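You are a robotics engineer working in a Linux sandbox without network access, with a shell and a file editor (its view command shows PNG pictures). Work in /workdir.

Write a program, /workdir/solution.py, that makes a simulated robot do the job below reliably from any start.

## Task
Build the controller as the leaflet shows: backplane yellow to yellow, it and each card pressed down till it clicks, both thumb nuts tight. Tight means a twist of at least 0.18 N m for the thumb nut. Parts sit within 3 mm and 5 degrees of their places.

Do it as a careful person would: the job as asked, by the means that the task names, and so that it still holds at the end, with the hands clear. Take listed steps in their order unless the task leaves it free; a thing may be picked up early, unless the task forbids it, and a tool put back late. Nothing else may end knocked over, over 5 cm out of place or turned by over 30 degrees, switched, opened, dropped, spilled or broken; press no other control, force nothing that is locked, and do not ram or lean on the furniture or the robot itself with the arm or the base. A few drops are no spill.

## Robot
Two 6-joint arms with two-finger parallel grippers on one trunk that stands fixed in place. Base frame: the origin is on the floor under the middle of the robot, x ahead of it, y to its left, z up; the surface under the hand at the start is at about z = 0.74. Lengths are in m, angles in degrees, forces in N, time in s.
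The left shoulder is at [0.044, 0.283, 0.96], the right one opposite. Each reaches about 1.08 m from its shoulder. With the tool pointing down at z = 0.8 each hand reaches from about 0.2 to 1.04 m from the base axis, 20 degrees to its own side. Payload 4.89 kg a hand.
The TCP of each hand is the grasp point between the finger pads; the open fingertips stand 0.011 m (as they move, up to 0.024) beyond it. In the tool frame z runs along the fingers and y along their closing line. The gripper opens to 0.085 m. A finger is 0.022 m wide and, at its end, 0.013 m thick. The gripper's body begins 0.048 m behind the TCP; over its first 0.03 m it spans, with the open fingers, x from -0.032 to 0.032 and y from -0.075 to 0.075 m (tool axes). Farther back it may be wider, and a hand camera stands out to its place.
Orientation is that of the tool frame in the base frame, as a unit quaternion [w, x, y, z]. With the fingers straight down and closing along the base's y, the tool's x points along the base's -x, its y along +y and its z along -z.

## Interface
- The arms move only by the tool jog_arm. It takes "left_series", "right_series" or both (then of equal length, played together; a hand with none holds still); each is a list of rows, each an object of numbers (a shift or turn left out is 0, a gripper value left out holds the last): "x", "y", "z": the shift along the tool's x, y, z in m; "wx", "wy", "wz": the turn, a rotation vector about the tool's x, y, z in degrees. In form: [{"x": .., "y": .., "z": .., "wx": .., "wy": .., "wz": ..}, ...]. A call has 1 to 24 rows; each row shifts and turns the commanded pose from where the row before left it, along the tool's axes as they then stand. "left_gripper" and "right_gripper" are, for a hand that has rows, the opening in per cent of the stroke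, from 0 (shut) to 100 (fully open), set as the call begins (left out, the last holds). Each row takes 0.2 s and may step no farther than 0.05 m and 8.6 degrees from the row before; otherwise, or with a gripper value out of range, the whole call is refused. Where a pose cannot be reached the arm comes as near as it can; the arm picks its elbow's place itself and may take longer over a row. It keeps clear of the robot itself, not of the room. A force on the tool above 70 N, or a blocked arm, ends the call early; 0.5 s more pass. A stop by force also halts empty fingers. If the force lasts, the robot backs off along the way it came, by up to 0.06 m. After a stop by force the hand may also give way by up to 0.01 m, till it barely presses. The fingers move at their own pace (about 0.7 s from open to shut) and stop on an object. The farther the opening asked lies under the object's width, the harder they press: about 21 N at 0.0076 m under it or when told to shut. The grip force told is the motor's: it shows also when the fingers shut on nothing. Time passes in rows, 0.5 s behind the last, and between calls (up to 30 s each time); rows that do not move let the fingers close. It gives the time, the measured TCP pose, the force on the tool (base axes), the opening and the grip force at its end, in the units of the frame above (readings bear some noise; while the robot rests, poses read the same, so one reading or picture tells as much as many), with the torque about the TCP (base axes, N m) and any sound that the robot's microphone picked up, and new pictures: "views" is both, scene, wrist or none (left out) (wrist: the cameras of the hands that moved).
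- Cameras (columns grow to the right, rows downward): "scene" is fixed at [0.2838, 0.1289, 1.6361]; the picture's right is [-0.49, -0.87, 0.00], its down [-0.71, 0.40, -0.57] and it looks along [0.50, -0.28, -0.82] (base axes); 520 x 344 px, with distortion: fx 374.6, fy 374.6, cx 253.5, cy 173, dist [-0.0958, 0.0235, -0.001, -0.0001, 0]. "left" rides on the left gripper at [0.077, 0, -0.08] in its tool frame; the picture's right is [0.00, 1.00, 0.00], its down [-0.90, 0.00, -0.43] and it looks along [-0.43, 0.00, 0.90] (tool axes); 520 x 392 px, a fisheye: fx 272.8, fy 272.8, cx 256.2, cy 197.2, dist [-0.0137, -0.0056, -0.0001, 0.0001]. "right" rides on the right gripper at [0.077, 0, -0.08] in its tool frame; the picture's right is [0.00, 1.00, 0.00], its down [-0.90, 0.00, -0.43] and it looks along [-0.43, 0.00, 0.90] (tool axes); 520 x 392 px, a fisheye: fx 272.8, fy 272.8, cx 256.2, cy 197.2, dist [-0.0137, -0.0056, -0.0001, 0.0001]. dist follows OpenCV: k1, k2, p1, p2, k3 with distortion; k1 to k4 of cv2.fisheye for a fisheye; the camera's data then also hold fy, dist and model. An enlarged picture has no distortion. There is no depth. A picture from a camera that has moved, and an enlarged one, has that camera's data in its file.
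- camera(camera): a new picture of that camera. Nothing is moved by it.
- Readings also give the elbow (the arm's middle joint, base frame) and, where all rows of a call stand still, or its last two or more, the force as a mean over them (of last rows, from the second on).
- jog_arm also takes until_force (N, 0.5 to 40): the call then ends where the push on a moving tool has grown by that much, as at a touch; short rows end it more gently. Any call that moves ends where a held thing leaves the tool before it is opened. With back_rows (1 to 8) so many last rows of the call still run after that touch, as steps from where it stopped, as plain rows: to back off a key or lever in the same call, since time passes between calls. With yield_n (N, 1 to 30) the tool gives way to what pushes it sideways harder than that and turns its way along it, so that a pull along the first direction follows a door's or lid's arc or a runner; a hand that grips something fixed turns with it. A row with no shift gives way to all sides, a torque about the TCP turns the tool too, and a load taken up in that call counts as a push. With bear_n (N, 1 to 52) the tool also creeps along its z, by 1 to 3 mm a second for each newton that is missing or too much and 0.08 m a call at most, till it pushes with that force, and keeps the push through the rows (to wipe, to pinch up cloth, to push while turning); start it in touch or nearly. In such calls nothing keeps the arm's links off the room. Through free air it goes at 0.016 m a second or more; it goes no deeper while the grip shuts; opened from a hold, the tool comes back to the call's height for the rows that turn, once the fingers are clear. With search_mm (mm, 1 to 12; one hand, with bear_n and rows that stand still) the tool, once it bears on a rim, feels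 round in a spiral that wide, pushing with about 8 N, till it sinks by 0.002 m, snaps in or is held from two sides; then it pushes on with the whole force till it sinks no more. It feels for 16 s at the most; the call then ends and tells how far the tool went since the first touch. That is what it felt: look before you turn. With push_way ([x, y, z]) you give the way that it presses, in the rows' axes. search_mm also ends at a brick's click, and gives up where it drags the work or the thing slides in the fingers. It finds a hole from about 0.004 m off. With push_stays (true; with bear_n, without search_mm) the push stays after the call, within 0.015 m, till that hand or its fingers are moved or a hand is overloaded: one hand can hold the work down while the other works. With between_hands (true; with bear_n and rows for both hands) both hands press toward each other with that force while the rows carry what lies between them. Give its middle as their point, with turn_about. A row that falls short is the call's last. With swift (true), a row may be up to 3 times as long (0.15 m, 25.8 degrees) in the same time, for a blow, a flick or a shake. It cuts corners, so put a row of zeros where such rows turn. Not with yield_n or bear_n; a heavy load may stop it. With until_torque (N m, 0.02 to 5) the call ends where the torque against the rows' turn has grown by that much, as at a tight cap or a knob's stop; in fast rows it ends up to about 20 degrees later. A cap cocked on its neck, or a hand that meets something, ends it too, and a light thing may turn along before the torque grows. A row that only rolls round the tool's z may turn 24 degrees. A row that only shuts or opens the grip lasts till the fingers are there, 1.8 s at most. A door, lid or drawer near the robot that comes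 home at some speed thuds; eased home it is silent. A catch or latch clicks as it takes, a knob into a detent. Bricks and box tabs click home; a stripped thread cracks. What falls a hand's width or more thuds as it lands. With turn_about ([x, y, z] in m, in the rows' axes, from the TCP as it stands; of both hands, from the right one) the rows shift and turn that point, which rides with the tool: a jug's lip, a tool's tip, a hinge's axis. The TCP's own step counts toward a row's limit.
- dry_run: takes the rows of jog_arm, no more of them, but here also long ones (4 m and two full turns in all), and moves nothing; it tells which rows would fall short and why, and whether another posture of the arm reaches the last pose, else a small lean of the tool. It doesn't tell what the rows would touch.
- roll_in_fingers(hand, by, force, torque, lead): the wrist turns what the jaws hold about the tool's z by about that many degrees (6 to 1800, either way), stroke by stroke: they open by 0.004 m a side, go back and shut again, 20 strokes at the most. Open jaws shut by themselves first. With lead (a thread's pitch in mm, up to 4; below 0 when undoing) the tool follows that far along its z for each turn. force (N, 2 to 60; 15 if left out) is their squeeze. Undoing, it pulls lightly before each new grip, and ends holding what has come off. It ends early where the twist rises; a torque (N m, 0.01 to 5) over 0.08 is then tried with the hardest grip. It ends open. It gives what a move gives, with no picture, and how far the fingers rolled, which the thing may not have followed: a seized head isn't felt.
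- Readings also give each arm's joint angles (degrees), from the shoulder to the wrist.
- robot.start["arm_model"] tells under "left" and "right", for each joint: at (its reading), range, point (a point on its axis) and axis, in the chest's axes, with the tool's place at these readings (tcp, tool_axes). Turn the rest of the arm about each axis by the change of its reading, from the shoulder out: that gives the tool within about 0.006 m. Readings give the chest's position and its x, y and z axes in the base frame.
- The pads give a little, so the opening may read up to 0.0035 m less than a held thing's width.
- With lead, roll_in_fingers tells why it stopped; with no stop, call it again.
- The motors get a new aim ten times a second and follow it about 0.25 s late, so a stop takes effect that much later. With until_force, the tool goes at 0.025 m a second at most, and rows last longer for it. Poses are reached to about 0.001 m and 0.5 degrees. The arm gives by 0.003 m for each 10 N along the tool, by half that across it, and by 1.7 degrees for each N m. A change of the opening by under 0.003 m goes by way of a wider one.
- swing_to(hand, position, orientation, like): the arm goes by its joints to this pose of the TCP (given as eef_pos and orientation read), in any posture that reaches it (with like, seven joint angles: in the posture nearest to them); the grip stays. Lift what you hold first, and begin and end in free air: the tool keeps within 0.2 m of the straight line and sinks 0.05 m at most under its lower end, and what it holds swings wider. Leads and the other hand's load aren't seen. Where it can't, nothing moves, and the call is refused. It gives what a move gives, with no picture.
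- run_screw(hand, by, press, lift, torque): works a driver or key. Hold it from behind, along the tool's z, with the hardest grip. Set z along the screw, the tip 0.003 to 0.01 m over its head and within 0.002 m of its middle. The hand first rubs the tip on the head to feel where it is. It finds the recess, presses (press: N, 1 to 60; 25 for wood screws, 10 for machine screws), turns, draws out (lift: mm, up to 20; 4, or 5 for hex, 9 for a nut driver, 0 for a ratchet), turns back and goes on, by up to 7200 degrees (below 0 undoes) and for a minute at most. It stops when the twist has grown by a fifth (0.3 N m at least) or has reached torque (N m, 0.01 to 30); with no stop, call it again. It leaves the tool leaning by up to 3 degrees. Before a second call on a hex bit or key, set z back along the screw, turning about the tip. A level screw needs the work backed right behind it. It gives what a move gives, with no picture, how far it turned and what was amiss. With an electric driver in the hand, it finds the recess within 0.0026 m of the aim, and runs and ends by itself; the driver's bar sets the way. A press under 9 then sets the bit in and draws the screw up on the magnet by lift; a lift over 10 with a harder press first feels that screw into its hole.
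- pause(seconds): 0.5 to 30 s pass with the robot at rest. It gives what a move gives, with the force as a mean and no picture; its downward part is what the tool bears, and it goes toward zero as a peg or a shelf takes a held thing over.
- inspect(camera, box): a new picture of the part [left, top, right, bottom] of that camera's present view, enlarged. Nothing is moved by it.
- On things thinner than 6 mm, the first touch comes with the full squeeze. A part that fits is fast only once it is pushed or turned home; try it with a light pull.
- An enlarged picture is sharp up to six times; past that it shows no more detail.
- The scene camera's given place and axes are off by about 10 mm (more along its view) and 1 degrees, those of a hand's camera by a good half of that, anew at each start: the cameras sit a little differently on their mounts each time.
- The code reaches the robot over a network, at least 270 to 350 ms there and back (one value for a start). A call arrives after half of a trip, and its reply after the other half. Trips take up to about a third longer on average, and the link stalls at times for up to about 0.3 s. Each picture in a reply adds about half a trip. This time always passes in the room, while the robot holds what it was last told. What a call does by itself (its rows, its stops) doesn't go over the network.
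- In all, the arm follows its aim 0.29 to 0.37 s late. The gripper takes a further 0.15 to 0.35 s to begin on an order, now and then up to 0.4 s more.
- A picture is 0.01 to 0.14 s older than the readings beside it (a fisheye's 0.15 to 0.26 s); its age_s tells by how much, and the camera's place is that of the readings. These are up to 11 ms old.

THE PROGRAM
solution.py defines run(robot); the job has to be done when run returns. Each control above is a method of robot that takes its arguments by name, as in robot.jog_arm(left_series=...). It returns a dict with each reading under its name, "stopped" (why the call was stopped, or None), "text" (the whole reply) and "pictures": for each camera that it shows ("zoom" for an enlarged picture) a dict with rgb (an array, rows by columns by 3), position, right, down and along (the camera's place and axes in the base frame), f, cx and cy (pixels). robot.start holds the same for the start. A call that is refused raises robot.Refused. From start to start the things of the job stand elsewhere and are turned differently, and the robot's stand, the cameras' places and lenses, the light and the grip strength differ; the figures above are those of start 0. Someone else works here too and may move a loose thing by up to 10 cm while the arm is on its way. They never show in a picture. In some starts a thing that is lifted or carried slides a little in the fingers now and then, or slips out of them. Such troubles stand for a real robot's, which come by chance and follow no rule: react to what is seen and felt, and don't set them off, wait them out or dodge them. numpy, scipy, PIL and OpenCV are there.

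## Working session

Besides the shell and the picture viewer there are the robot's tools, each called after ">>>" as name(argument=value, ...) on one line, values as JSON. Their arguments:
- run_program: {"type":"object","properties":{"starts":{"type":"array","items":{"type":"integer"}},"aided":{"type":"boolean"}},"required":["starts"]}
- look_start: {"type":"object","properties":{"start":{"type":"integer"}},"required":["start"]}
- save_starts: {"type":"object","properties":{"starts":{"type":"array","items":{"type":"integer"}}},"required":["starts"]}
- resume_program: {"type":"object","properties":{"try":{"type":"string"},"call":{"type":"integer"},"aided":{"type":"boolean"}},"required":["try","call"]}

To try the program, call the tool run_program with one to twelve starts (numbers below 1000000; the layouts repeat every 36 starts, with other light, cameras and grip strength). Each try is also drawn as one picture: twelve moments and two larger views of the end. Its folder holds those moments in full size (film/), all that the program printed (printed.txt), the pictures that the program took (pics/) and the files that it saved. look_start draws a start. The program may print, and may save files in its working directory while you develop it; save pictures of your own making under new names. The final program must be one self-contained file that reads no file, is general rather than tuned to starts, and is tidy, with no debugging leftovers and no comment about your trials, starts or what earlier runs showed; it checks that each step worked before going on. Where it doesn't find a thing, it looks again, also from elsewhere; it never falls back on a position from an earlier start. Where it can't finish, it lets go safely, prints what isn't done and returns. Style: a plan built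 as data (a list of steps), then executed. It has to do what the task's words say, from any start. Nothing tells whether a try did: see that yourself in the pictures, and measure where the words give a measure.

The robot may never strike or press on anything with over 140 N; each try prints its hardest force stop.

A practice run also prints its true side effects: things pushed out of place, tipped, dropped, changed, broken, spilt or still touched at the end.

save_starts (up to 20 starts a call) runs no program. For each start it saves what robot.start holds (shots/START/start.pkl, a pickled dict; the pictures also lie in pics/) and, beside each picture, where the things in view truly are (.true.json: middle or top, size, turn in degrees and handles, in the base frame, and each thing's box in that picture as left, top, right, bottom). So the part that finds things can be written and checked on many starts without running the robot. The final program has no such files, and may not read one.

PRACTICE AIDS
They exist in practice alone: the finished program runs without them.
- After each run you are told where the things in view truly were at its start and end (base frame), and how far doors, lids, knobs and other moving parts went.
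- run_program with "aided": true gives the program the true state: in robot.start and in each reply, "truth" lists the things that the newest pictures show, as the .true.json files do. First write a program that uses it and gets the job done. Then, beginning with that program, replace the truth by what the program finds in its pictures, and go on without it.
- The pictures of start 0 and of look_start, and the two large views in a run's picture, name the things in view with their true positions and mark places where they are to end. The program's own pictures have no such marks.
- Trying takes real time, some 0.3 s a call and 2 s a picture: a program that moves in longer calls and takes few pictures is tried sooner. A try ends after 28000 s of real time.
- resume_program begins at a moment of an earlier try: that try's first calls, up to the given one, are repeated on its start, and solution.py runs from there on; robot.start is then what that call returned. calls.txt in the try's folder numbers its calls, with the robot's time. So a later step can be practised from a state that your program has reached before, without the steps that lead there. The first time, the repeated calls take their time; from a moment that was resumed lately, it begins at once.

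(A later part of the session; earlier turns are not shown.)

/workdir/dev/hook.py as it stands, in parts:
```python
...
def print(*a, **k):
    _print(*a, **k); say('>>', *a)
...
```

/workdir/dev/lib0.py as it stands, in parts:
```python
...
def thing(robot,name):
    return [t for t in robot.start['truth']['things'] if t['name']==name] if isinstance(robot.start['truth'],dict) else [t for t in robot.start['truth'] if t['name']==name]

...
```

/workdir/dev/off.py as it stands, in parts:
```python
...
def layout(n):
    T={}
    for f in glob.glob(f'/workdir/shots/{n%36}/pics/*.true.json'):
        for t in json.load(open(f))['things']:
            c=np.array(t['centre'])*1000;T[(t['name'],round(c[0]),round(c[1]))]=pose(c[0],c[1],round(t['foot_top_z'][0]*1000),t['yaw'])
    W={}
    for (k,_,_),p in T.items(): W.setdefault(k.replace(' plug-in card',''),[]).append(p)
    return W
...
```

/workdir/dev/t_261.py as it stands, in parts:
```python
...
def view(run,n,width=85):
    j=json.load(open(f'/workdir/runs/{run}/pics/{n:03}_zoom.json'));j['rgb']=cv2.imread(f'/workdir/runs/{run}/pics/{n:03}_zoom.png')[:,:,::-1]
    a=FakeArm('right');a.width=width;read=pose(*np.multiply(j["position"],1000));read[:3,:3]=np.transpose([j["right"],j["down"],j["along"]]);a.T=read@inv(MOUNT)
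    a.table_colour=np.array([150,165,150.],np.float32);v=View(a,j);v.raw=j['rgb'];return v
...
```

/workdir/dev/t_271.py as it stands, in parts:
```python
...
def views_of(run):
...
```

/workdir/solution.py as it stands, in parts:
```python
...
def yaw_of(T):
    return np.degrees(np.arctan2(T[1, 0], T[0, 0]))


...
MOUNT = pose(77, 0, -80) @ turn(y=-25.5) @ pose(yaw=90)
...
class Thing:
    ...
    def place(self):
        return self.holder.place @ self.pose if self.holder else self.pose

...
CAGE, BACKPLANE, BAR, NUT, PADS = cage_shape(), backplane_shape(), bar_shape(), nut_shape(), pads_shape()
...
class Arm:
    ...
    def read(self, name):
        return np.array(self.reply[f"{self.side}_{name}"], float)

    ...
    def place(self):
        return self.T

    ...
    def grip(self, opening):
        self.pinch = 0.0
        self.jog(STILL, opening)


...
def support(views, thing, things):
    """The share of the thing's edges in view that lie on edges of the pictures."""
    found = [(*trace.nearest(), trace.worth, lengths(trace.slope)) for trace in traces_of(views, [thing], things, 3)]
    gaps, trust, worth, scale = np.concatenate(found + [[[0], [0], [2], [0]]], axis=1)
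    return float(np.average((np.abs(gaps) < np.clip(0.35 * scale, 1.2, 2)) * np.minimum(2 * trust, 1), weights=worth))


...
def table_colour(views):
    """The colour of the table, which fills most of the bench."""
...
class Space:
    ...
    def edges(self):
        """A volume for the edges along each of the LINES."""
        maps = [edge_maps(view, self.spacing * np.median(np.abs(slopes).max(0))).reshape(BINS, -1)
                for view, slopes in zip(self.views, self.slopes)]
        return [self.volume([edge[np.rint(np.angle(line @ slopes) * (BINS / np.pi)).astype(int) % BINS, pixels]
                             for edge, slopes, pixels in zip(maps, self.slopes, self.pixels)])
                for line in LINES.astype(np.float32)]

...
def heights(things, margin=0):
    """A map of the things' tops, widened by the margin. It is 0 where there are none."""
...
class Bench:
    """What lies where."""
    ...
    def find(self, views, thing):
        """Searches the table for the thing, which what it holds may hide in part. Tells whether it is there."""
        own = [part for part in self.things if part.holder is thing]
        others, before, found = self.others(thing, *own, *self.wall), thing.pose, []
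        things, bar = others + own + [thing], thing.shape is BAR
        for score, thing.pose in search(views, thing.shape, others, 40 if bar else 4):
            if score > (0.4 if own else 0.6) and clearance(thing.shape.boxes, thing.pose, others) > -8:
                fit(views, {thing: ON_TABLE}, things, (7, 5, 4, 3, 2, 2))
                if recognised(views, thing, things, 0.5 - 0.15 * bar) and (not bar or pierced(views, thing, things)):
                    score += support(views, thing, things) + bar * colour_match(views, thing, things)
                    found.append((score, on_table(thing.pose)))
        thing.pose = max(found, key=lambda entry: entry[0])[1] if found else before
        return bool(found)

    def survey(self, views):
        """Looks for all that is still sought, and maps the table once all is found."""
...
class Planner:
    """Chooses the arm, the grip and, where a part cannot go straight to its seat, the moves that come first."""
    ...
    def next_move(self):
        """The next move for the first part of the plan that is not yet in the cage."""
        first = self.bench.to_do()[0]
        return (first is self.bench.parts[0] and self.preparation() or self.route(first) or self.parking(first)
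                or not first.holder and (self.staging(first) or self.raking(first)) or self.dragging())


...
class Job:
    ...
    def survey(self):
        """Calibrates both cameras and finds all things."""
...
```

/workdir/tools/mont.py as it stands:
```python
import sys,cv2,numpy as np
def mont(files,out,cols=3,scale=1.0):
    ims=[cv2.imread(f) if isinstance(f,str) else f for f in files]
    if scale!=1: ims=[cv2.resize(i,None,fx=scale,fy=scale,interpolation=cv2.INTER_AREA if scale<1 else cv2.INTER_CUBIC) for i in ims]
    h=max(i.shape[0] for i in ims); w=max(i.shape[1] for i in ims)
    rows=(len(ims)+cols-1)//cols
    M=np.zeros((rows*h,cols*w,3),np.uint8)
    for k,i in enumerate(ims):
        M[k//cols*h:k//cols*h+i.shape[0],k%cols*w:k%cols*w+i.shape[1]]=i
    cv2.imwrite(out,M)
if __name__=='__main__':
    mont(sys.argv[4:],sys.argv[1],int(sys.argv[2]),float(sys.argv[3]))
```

```bash
cd /workdir; sed -n 372,400p solution.py; sed -n 1936,2254p solution.py; grep -n "support(\|recognised(\|table_colour" solution.py; cat tools/build.py
```

```text
class Arm:
    """One arm. Its moves are relative, so a Kalman filter keeps track of the commanded pose."""

    READING = np.diag([1.0] * 3 + [0.18 ** 2] * 3)

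    def __init__(self, robot, side, sounds):
        self.robot, self.side, self.sounds = robot, side, sounds
        self.reply = robot.start
        self.mount, self.table_colour, self.pinch = MOUNT, None, 0.0
        self.resync()

    def read(self, name):
        return np.array(self.reply[f"{self.side}_{name}"], float)

    @property
    def place(self):
        return self.T

    @property
    def measured(self):
        w, x, y, z = self.read("orientation")
        T = pose(*self.read("eef_pos") * 1000)
        T[:3, :3] = Rotation.from_quat([x, y, z, w]).as_matrix()
        return T

    @property
    def width(self):
        return float(self.read("width")) * 1000

    def reach_for(self, move):
        """Brings the open fingers around the thing."""
        bench, thing, grip = self.bench, move.thing, move.grip
        astray = thing in bench.astray()

        def hover():
            return backed(thing.place @ grip.grasp, HOVER)

        self.use(grip.side)
        self.travel(hover(), grip.hold.opening)
        if not astray:
            self.locate(thing.holder or thing, 12)
            if self.planner.efforts([grip], [thing.place], bench.others(thing)) == np.inf:
                raise Trouble(f"the {thing.name} needs another grip")
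            self.travel(hover())
        try:
            self.creep(hover())
        except Trouble:
            self.give_up(move, astray)
        if astray:
            fit([self.close_up(thing, 10)], {thing: (2, 2, 2, 1, 1, 1)}, bench.things, (8, 6, 4, 3, 2, 2))
        elif thing.holder:
            match(self.close_up(thing, 10), thing, bench.things, (3, 3, 0, 0, 0, 0), (1.5, 1.5, 0.7, 0.3, 0.5, 0.5))
        else:
            self.locate(thing, 4)
        for aside in (0, 2, -2):
            with contextlib.suppress(Trouble):
                self.creep(hover() @ pose(y=aside))
                return self.creep(thing.place @ grip.grasp @ pose(y=aside), 4, 2.5, slack=4 if astray else 1.5)
        self.give_up(move, astray)

    def give_up(self, move, lost):
        """Draws back from a grip that has failed. A part whose place is in doubt has to be looked for anew."""
        self.planner.failed.append(move.thing.place @ move.grip.grasp)
        self.arm.grip(move.grip.hold.opening)
        self.arm.move(backed(self.arm.T, HOVER), step=8)
        if lost and move.thing.step:
            self.bench.lose(move.thing)
        raise Trouble(f"the fingers missed the {move.thing.name}")

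    def grasp(self, move):
        self.reach_for(move)
        arm, thing, grip = self.arm, move.thing, move.grip
        arm.grip(0)
        if not max(-4, -grip.hold.width / 2) < arm.width - grip.hold.width < 2.5:
            self.give_up(move, lost=True)
        held = inv(arm.T) @ thing.place
        thing.pose, thing.holder = pose(y=(inv(grip.grasp) - held)[1, 3]) @ held, arm
        arm.pinch, self.planner.grip = arm.width, grip

    # ---- putting

    def let_go(self, holder=None):
        """Opens the fingers and draws them back."""
        thing, arm = self.load, self.arm
        arm.grip(self.planner.grip.hold.release)
        thing.hand_to(holder)
        arm.move(backed(arm.T, HOVER), step=8)

    def lay_down(self, goal):
        part, arm = self.load, self.arm
        self.travel(goal @ inv(part.pose))
        self.creep(raised(goal @ inv(part.pose), 10), slack=4)
        arm.feel(raised(arm.T, -16), 3, 1.5)
        self.let_go()
        if tilt_of(goal) < 1 and not part.step.drop and not self.jams[part]:
            part.pose = on_table(part.pose)
        else:
            self.bench.lose(part)

    def ease(self, latched, limit):
        """Presses down by small steps and gives way sideways. Tells whether nothing snapped or held it up."""
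        arm = self.arm
        for _ in range(6):
            if self.latched > latched or arm.force[2] > limit:
                return False
            aside = arm.force[:2] * 0.2 * (1 - 1 / max(1, norm(arm.force[:2])))
            arm.move(pose(*aside, -0.7) @ arm.T, rest=3)
        return self.latched <= latched and arm.force[2] < limit

    def slide_down(self, floor, entry, drop=0):
        """Lowers the hand till it is drop over the floor, a latch snaps or it is held up. Gives its height then."""
        arm, latched, free = self.arm, self.latched, True
        for (height, step), _ in itertools.product(((entry - 6, 1.5), (10, 4), (-6, 1.2)), range(3)):
            level = floor + (max(height, drop) if drop else height)
            if free and arm.T[2, 3] > level + 0.1 and self.latched <= latched:
                free = not arm.feel(raised(arm.T, level - arm.T[2, 3]), 3, step) or self.ease(latched, 5 if drop else 8)
        return arm.T[2, 3] + max(0, arm.force[2]) / STIFFNESS - floor

    def insert(self, holder, seat, entry, drop=0):
        """Slides the held part down into a seat in the holder.

        If it is held up, it tries again a little to one side: for a part with guides, away from the one it touched.
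        The backplane may rest on the low rim of its tray, so at first only its click counts.
        """
        part, arm, latched, aside = self.load, self.arm, self.latched, 0
        guided = part.step.drop > 0

        def target(*miss):
            return holder.pose @ pose(*miss) @ seat @ inv(part.pose)

        self.travel(raised(target(), entry + HOVER))
        if arm.T[2, 3] > target()[2, 3] + entry + HOVER + 1:
            self.locate(holder, 12)
            self.travel(raised(target(), entry + HOVER))
        for attempt, (along, across) in enumerate(MISSES):
            self.creep(raised(target(), entry + 8), slack=6)
            view = self.close_up(part, 35)
            self.locate(holder, 5, view, (2, 2, 0.05, 0.05, 0.05, 0.4))
            match_held(view, part, self.bench.things)
            arm.move(raised(target(along, aside if guided else across), entry + 8), step=5, angle=2)
            height = self.slide_down(target()[2, 3], entry, drop)
            if part.shape is NUT and height < 4:
                part.pose = pose(z=height + 0.7) @ part.pose    # a touch tells its height better than a view
            deep = -5 < height < (drop + 8 if guided else 4)
            if self.latched > latched or deep and (part.shape is not BACKPLANE or attempt > 4):
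                return
            aside -= 2 * np.sign(apply(inv(holder.pose), arm.touch)[1])
            arm.move(raised(arm.T, entry + 8 - height), step=4)
        self.jams[part] += 1
        raise (Trouble if self.jams[part] < 4 else Stuck)(f"the {part.name} doesn't go in")

    def catch_thread(self, seat):
        """Sets the held nut on its stud and turns it, till a light pull shows that the thread has caught."""
        nut, arm = self.load, self.arm
        for attempt in range(6):
            self.insert(self.bench.cage, seat, 0)
            if norm(nut.pose[:2, 3]) > 5.5:
                raise Trouble(f"the {nut.name} has slid aside in the fingers")
            if attempt > 1:
                arm.jog(STILL, bear_n=6, search_mm=3)
            arm.jog([{"wz": -20.0}] * 3 + [{"wz": 20.0}] * 7 + STILL, bear_n=5, turn_about=list(nut.pose[:3, 3] / 1000))
            arm.resync()
            for rise in (4, 2, 2, 2):
                arm.move(raised(arm.T, rise), step=1, rest=3)
                if arm.force[2] < -2:
                    return
        raise Trouble(f"the thread of the {nut.name} doesn't catch")

    def screw(self, start):
        """Runs the held nut down from that pose in the cage, and tightens it on the bar."""
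        nut, arm, turns, stop = self.load, self.arm, 0, ""
        arm.pinch = 0.0
        arm.jog(STILL, bear_n=5)
        for _ in range(5):
            if not stop and turns < 10:
                reply = arm.take(self.robot.roll_in_fingers(hand=arm.side, by=1800, lead=PITCH, torque=0.3))
                turns, stop = turns + reply["fingers rolled"] / 360, reply["stopped"] or ""
        arm.resync()
        self.let_go(self.bench.cage)
        nut.pose = raised(start, -min(turns * PITCH, 6))
        if "torque asked for" not in stop or nut.pose[2, 3] > nut.step.z - 3:
            self.bench.lose(nut)
            raise Trouble(f"the {nut.name} did not come tight")
        self.fast.append(nut)

    def tighten(self, nut):
        """Tightens a nut that is already on its stud."""
        grips, start = self.planner.usable(BY_NUT[:1], [nut.place], self.bench.others(nut)), nut.pose
        if not grips:
            raise Stuck(f"the {nut.name} is out of reach")
        self.grasp(Move("screw", nut, easiest_few(grips, 1)[0]))
        self.screw(start)

    def check_studs(self, bar):
        """Looks whether both ends of the bar are on their studs."""
        seat, view, things, ends = bar.pose, self.close_up(bar, 35), self.bench.things, spots((-STUD, STUD), [0], 0)
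        self.locate(bar.holder, 5, view)
        match(view, bar, things, (0, 12, 0, 0, 0, 4), (1, 3, 0.5, 0.2, 0.3, 1.5))
        if support([view], bar, things) < 0.7 or lengths(apply(bar.pose, ends) - apply(seat, ends)).max() > 8:
            self.bench.lose(bar)
            raise Trouble(f"the {bar.name} is not on both studs")
        bar.pose = seat

    def install(self, goal):
        """Takes the held part to its seat. One that slides in guides is let go in them, to be pressed down after."""
        part, step, cage = self.load, self.load.step, self.bench.cage
        seat = inv(cage.pose) @ goal
        if step.finish == "screw":
            self.catch_thread(seat)
            return self.screw(seat)
        self.insert(cage, seat, step.entry, BAR_DROP if part.shape is BAR else step.drop)
        self.let_go(cage)
        part.pose = seat
        if part.shape is BAR:
            self.check_studs(part)
        if not step.drop:
            self.fast.append(part)

    def park(self, goal):
        """Stands the held part in a slot."""
        part = self.load
        holder = min(self.bench.slots(part), key=lambda slot: norm(slot[1] - goal))[0]
        slot = inv(holder.pose) @ goal
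        self.insert(holder, slot, HOLDER_ENTRY, HOLDER_DROP)
        self.let_go(holder)
        part.pose = slot
        self.bench.lose(*self.bench.astray())

    def press(self, part):
        """Presses a part in the cage down with the shut fingers. A press that ends with a snap counts twice."""
        latched, pops = self.latched, self.sounds["pop"]
        holds = [Hold([top], ALONG_X + ALONG_Y, 35, (0, 0, 0), 25, effort=10 * abs(top[1])) for top in part.step.tops]
        grip = min(self.planner.usable(holds, [part.place], self.bench.others(part)), default=None,
                   key=lambda grip: grip.effort + 0.1 * norm(offset(self.arms[grip.side].T, part.place @ grip.grasp)))
        if grip:
            target = part.place @ grip.grasp
            self.use(grip.side)
            self.travel(target, 0)
            self.arm.feel(raised(target, 8), 4, 5)
            height = self.slide_down(target[2, 3], 0)
            self.arm.move(raised(self.arm.T, HOVER), step=8)
            if abs(height) > 4 and self.latched <= latched and part not in self.fast:
                self.bench.lose(part)
                raise Trouble(f"the {part.name} is not in its seat")
        self.presses[part, pops] += 1 + (self.latched > latched)

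    def secure(self):
        """Presses down what has just been put in, and what may have come loose as long as a latch is open."""
        seated = self.bench.seated()[::-1]
        for part in seated:
            if part not in self.fast and part.step.finish == "screw":
                self.tighten(part)
            elif part not in self.fast:
                self.press(part)
                self.fast.append(part)
        for _ in seated * 2:
            presses = {part: self.presses[part, self.sounds["pop"]] for part in seated if part.step.finish == "click"}
            if self.open_latches and min(presses.values()) < 2:
                self.press(min(presses, key=presses.get))

    def drag(self, goal):
        cage, way = self.load, offset(self.load.place, goal) * [1, 1, 0, 0, 0, 1]
        self.arm.feel(nudged(cage.place, way) @ inv(cage.pose), 20, 5)
        self.let_go()
        cage.pose = on_table(cage.pose)
        self.bench.lose(*self.bench.astray())
        self.locate(cage, 12)

    def rake(self, move):
        self.reach_for(move)
        pull = (move.goal @ move.grip.grasp - self.arm.T)[:2, 3]
        self.arm.feel(move.goal @ move.grip.grasp, 8, 5)
        move.thing.pose = pose(*pull * (1 - RAKE_GAP / norm(pull))) @ move.thing.pose
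        self.arm.move(raised(self.arm.T, HOVER), step=8)
        self.look_for(move.thing)

    # ---- the whole

    def carry_out(self, move):
        if move.manner == "rake":
            return self.rake(move)
        if not self.load:
            self.grasp(move)
        {"install": self.install, "park": self.park, "lay": self.lay_down, "drag": self.drag}[move.manner](move.goal)

    def advance(self):
        """Does the next thing. Tells whether there was one to do."""
        bench = self.bench
        for part in bench.parts:
            if part not in bench.things:
                self.recover(part)
        move = self.planner.rescue()
        if not (move or self.load):
            self.secure()
            if not bench.to_do():
                return False
            move = self.planner.next_move()
            if not move:
                bench.map_table(list(self.overview())[-1])
                move = self.planner.next_move()
        if not move:
            raise Stuck("the next part is out of reach")
        self.carry_out(move)
        return True

    def build(self):
        self.survey()
        troubles = 0
        for _ in range(5 * len(PLAN)):
            try:
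                if not self.advance():
                    return
            except (Trouble, self.robot.Refused) as trouble:
                print(f"Trouble: {trouble}.")
                troubles += 1
                if self.load is self.bench.cage:
                    self.let_go()
                elif self.load and self.arm.dropped:
                    self.bench.lose(self.load)
                    self.arm.grip(self.planner.grip.hold.release)
                if troubles > 15:
                    break
        raise Stuck("too much went wrong")

    def withdraw(self):
        """Sets down whatever is still held, and takes the hand clear."""
        if self.load:
            with contextlib.suppress(Trouble):
                move = self.planner.staging(self.load) or self.planner.spreading(self.load)
                self.lay_down(move.goal) if move else self.arm.feel(raised(self.arm.T, -300), 3, 5)
        with contextlib.suppress(Trouble):
            if self.load:
                self.let_go()
            self.travel(PARK[self.arm.side])


def run(robot):
    job = Job(robot)
    try:
        job.build()
    except (Stuck, Trouble, robot.Refused) as reason:
        print(f"Stopped: {reason}.")
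    finally:
        job.withdraw()
    left = [part.name for part in job.bench.parts if part not in job.fast]
    if job.open_latches:
        left.append(f"{job.open_latches} of the latches not heard to click")
    print("Not done: " + ", ".join(left) if left else "The controller is built.")
380:        self.mount, self.table_colour, self.pinch = MOUNT, None, 0.0
560:        hue, tint, light = cv2.split(cv2.cvtColor(self.rgb / self.arm.table_colour, cv2.COLOR_RGB2HSV))
710:def support(views, thing, things):
722:        trials.append((support([view], thing, things) - handicap * bool(trials), thing.pose))
754:def recognised(views, thing, things, least=0.5):
755:    return support(views, thing, things) > least and colour_match(views, thing, things, 1) > 0.12
779:        trials.append((support([view], pads, []), arm.mount))
855:def table_colour(views):
997:    agreement = support(views, thing, things) + 0.3 * ramp(colour_match(views, thing, things), 0.1, 0.5)
1370:                if recognised(views, thing, things, 0.5 - 0.15 * bar) and (not bar or pierced(views, thing, things)):
1371:                    score += support(views, thing, things) + bar * colour_match(views, thing, things)
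1875:                self.arm.table_colour = table_colour([view for view in views if view.arm is self.arm])
1893:        there = recognised([view], thing, things, 0.4) if thing.step else support([view], thing, things) > 0.5
1915:            if not recognised(views, bench.cage, bench.things):
2105:        if support([view], bar, things) < 0.7 or lengths(apply(bar.pose, ends) - apply(seat, ends)).max() > 8:
import sys,glob
parts=sorted(glob.glob('/workdir/src/*.py'))
open('/workdir/solution.py','w').write((''.join(open(p).read() for p in parts+sys.argv[1:])).rstrip()+'\n')
```

```bash
cd /workdir; cat dev/off.py | head -40; python - <<'E'
import glob
print(sorted(glob.glob('/workdir/runs/040_start271/*')))
E
```

```text
"""offline helpers: exec this"""
import pickle,sys,glob,json,time
for f in sorted(glob.glob('/workdir/src/[a-y]*.py')): exec(compile(open(f).read(),f,'exec'))
np.set_printoptions(suppress=True,precision=2,linewidth=170)
sys.path.insert(0,'/workdir/tools')
from mont import mont
class FakeArm(Arm):
    width=85
    def __init__(s,side): s.side=side;s.mount=MOUNT.copy();s.T=pose(520,480 if side=='left' else -480,1050)@DOWN;s.width=85
def load(run):
    L=pickle.load(open(f'/workdir/runs/{run}/log.pkl','rb'));arms={s:FakeArm(s) for s in SIDES};V=[]
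    for l in L:
        if l['kind']!='pic':continue
        a=arms[l['side']];p=l['pic'];a.T=l['T'].copy();a.width=l['width'];v=View(a,p);v.tag=l['tag'];v.raw=p['rgb'];V.append(v)
    return arms,V
def covered(things): return heights(things)>0
def layout(n):
    T={}
    for f in glob.glob(f'/workdir/shots/{n%36}/pics/*.true.json'):
        for t in json.load(open(f))['things']:
            c=np.array(t['centre'])*1000;T[(t['name'],round(c[0]),round(c[1]))]=pose(c[0],c[1],round(t['foot_top_z'][0]*1000),t['yaw'])
    W={}
    for (k,_,_),p in T.items(): W.setdefault(k.replace(' plug-in card',''),[]).append(p)
    return W
def draw(view,shown,things,scale=1,gamma=1):
    im=cv2.resize(view.raw[:,:,::-1],None,fx=scale,fy=scale,interpolation=cv2.INTER_CUBIC).copy()
    if gamma!=1: im=(255*(im/255.)**gamma).astype('uint8')
    for t in shown:
        P=apply(view.frame_of(t),t.shape.pieces);P=(P[:,:1]+(P[:,1:]-P[:,:1])*np.linspace(0,1,3)[:,None]).reshape(-1,3)
        P=P[view.clear(P,things)]
        for u in (view.project(P)+.5)*scale-.5:
            if 0<=u[0]<im.shape[1]-1 and 0<=u[1]<im.shape[0]-1: im[int(u[1]+.5),int(u[0]+.5)]=(255,0,255)
    return im
def bench_of(n):
    """a Bench at the true poses of layout n"""
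    W=layout(n);b=Bench();b.sought=[]
    b.cage.pose=W['card cage'][0]
    rack=Thing('card rack',RACK,pose(*(W['white'][0][:2,3]+W['blue'][0][:2,3])/2,740,-90));stand=Thing('stand',STAND,pose(*(W['fan cassette'][0][:2,3]+W['air filter'][0][:2,3])/2,740,-90))
    for p in b.parts:
        p.pose=W[p.name.replace(' card','')].pop()
['/workdir/runs/040_start271/calls.txt', '/workdir/runs/040_start271/film', '/workdir/runs/040_start271/film.png', '/workdir/runs/040_start271/pics', '/workdir/runs/040_start271/printed.txt', '/workdir/runs/040_start271/solution.py']
```

```bash
cd /workdir; python tools/build.py; cmp solution.py clean_040.py && echo src_matches
python - <<'E'
import glob
def sub(old,new):
    hits=[f for f in glob.glob('/workdir/src/*.py') if old in open(f).read()]
    assert len(hits)==1,(old,hits)
    s=open(hits[0]).read(); assert s.count(old)==1
    open(hits[0],'w').write(s.replace(old,new))
sub("self.mount, self.table_colour, self.pinch = MOUNT, None, 0.0","self.mount, self.table_colour, self.pinch = MOUNT, np.full(3, 128.0), 0.0")
sub('''def support(views, thing, things):
    """The share of the thing's edges in view that lie on edges of the pictures."""
''','''def legibility(views):
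    """How much of a thing the views can show: a camera that shows the table pure white washes out pale edges."""
    return 0.7 if any(view.arm.table_colour.min() > 245 for view in views) else 1.0


def support(views, thing, things):
    """The share of the thing's edges in view that lie on edges of the pictures, with an allowance for glare."""
''')
sub('''    return float(np.average((np.abs(gaps) < np.clip(0.35 * scale, 1.2, 2)) * np.minimum(2 * trust, 1), weights=worth))
''','''    hits = (np.abs(gaps) < np.clip(0.35 * scale, 1.2, 2)) * np.minimum(2 * trust, 1)
    return float(np.average(hits, weights=worth)) / legibility(views)
''')
sub('''        things, bar = others + own + [thing], thing.shape is BAR
''','''        things, bar, least = others + own + [thing], thing.shape is BAR, (0.4 if own else 0.6) * legibility(views)
''')
sub("if score > (0.4 if own else 0.6) and clearance","if score > least and clearance")
E
python tools/build.py; diff clean_040.py solution.py; awk 'length>120' solution.py | wc -l
sed -i 's/s.width=85$/s.width=85;s.table_colour=np.full(3,128.0)/' dev/off.py
cat > dev/t_271b.py <<'E'
__name__='x'
exec(open('/workdir/dev/t_271.py').read())
arms,V=views_of('040_start271')
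views=V[:4]
for a in arms.values(): a.table_colour=table_colour([v for v in views if v.arm is a]);print(a.side,a.table_colour)
b=Bench();b.survey(views);print('sought',[t.name for t in b.sought])
W=layout(271)
for t in b.things: print('  ',t.name,t.place[:3,3].round(),round(yaw_of(t.place)))
for k,v in W.items(): print(k,[(p[:3,3].round(),round(yaw_of(p))) for p in v])
img=np.dstack([b.table*120+b.clutter*60,(heights(b.wall)>0)*200,(heights(b.things)>0)*255]).astype('uint8')
cv2.imwrite('/tmp/map271.png',cv2.resize(img,None,fx=2,fy=2,interpolation=0))
p=Planner(b);t=time.time();m=p.next_move();print(m and (m.manner,m.thing.name,m.grip.side),time.time()-t)
E
timeout 170 python dev/t_271b.py
```

```text
src_matches
380c380
<         self.mount, self.table_colour, self.pinch = MOUNT, None, 0.0
---
>         self.mount, self.table_colour, self.pinch = MOUNT, np.full(3, 128.0), 0.0
709a710,714
> def legibility(views):
>     """How much of a thing the views can show: a camera that shows the table pure white washes out pale edges."""
>     return 0.7 if any(view.arm.table_colour.min() > 245 for view in views) else 1.0
> 
> 
711c716
<     """The share of the thing's edges in view that lie on edges of the pictures."""
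---
>     """The share of the thing's edges in view that lie on edges of the pictures, with an allowance for glare."""
714c719,720
<     return float(np.average((np.abs(gaps) < np.clip(0.35 * scale, 1.2, 2)) * np.minimum(2 * trust, 1), weights=worth))
---
>     hits = (np.abs(gaps) < np.clip(0.35 * scale, 1.2, 2)) * np.minimum(2 * trust, 1)
>     return float(np.average(hits, weights=worth)) / legibility(views)
1366c1372
<         things, bar = others + own + [thing], thing.shape is BAR
---
>         things, bar, least = others + own + [thing], thing.shape is BAR, (0.4 if own else 0.6) * legibility(views)
1368c1374
<             if score > (0.4 if own else 0.6) and clearance(thing.shape.boxes, thing.pose, others) > -8:
---
>             if score > least and clearance(thing.shape.boxes, thing.pose, others) > -8:
0
calibrate left 0.97
calibrate right 0.92
right [254.27 254.33 253.77]
left [141.38 153.87 133.43]
sought []
   cage [834. -56. 740.] -93
   card rack [838. 196. 740.] -90
   red card [838. 179. 745.] -90
   blue card [838. 281. 745.] -90
   white card [838. 111. 745.] -90
   green card [838. 247. 745.] -90
   green card [838. 145. 745.] -90
   yellow card [838. 213. 745.] -90
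   cassette stand [ 954. -331.  740.] -90
   air filter [ 954. -306.  745.] -90
   fan cassette [ 954. -356.  745.] -90
   backplane [ 810. -341.  740.] -106
   retaining bar [953. -25. 740.] 86
   thumb nut [754. 200. 740.] 0
   thumb nut [941. 307. 740.] 0
card cage [(array([836., -55., 740.]), -93)]
fan cassette [(array([ 960., -355.,  745.]), -90)]
air filter [(array([ 960., -305.,  745.]), -90)]
retaining bar [(array([956., -21., 740.]), -94)]
backplane [(array([ 815., -340.,  740.]), -106)]
red [(array([840., 179., 745.]), -90)]
blue [(array([840., 284., 745.]), -90)]
white [(array([840., 114., 745.]), -90)]
green [(array([840., 250., 745.]), -90), (array([840., 148., 745.]), -90)]
yellow [(array([840., 214., 745.]), -90)]
thumb nut [(array([754., 203., 740.]), 145), (array([944., 311., 740.]), -34)]
('drag', 'cage', 'left') 4.953451156616211
```

View /tmp/map271.png

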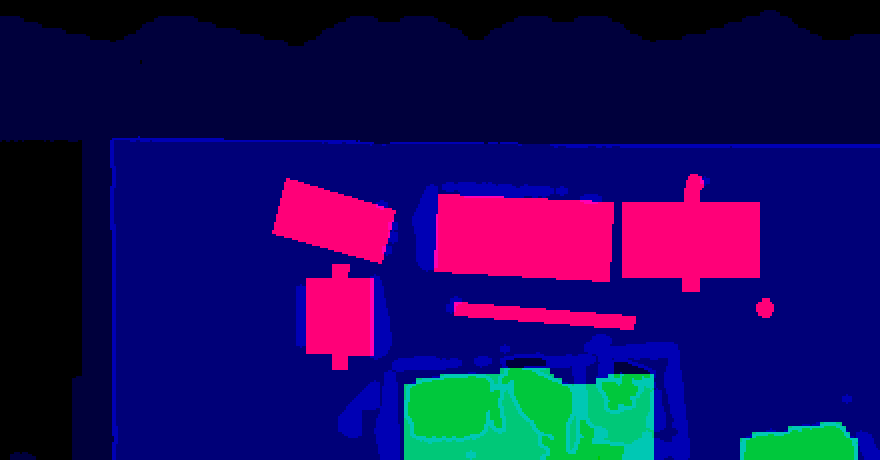

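```bash
cd /workdir; cp solution.py clean_041.py; cp -r src src_041; python -m py_compile solution.py && echo ok; ls dev | head -100 | tr '\n' ' '
```

```text
ok
__pycache__ cal1.py common.py conf.py downs.py drops.py drops2.py drops3.py drops4.py e4.py e5.py ev.py exp_nut.py faces.pkl faces.py faces2.pkl faces2.py faces3.py faces4.py fit0.py found0.0.pkl found0.3.pkl found0.4.pkl found1.0.pkl found1.1.pkl found1.2.pkl found11.0.pkl found11.1.pkl found11.2.pkl found11.4.pkl found3.0.pkl found3.1.pkl found3.4.pkl found5.0.pkl found5.1.pkl found5.2.pkl found5.3.pkl found5.4.pkl found6.0.pkl found6.1.pkl found6.2.pkl found6.3.pkl found7.0.pkl found7.1.pkl found7.2.pkl found7.3.pkl found9.0.pkl found9.1.pkl found9.2.pkl found9.3.pkl found9.4.pkl held.py held0.pkl held1.pkl held2.py held_sum.py held_sum2.py held_var.py held_var2.py hook.py inject.py inject2.py joint.pkl joint.py lay.py lib0.py map0.pkl map1.pkl map10.pkl map11.pkl map12.pkl map13.pkl map14.pkl map15.pkl map16.pkl map17.pkl map18.pkl map19.pkl map2.pkl map20.pkl map21.pkl map22.pkl map23.pkl map24.pkl map25.pkl map26.pkl map27.pkl map28.pkl map29.pkl map3.pkl map30.pkl map31.pkl map32.pkl map33.pkl map4.pkl map5.pkl map6.pkl map7.pkl map8.pkl map9.pkl 
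```

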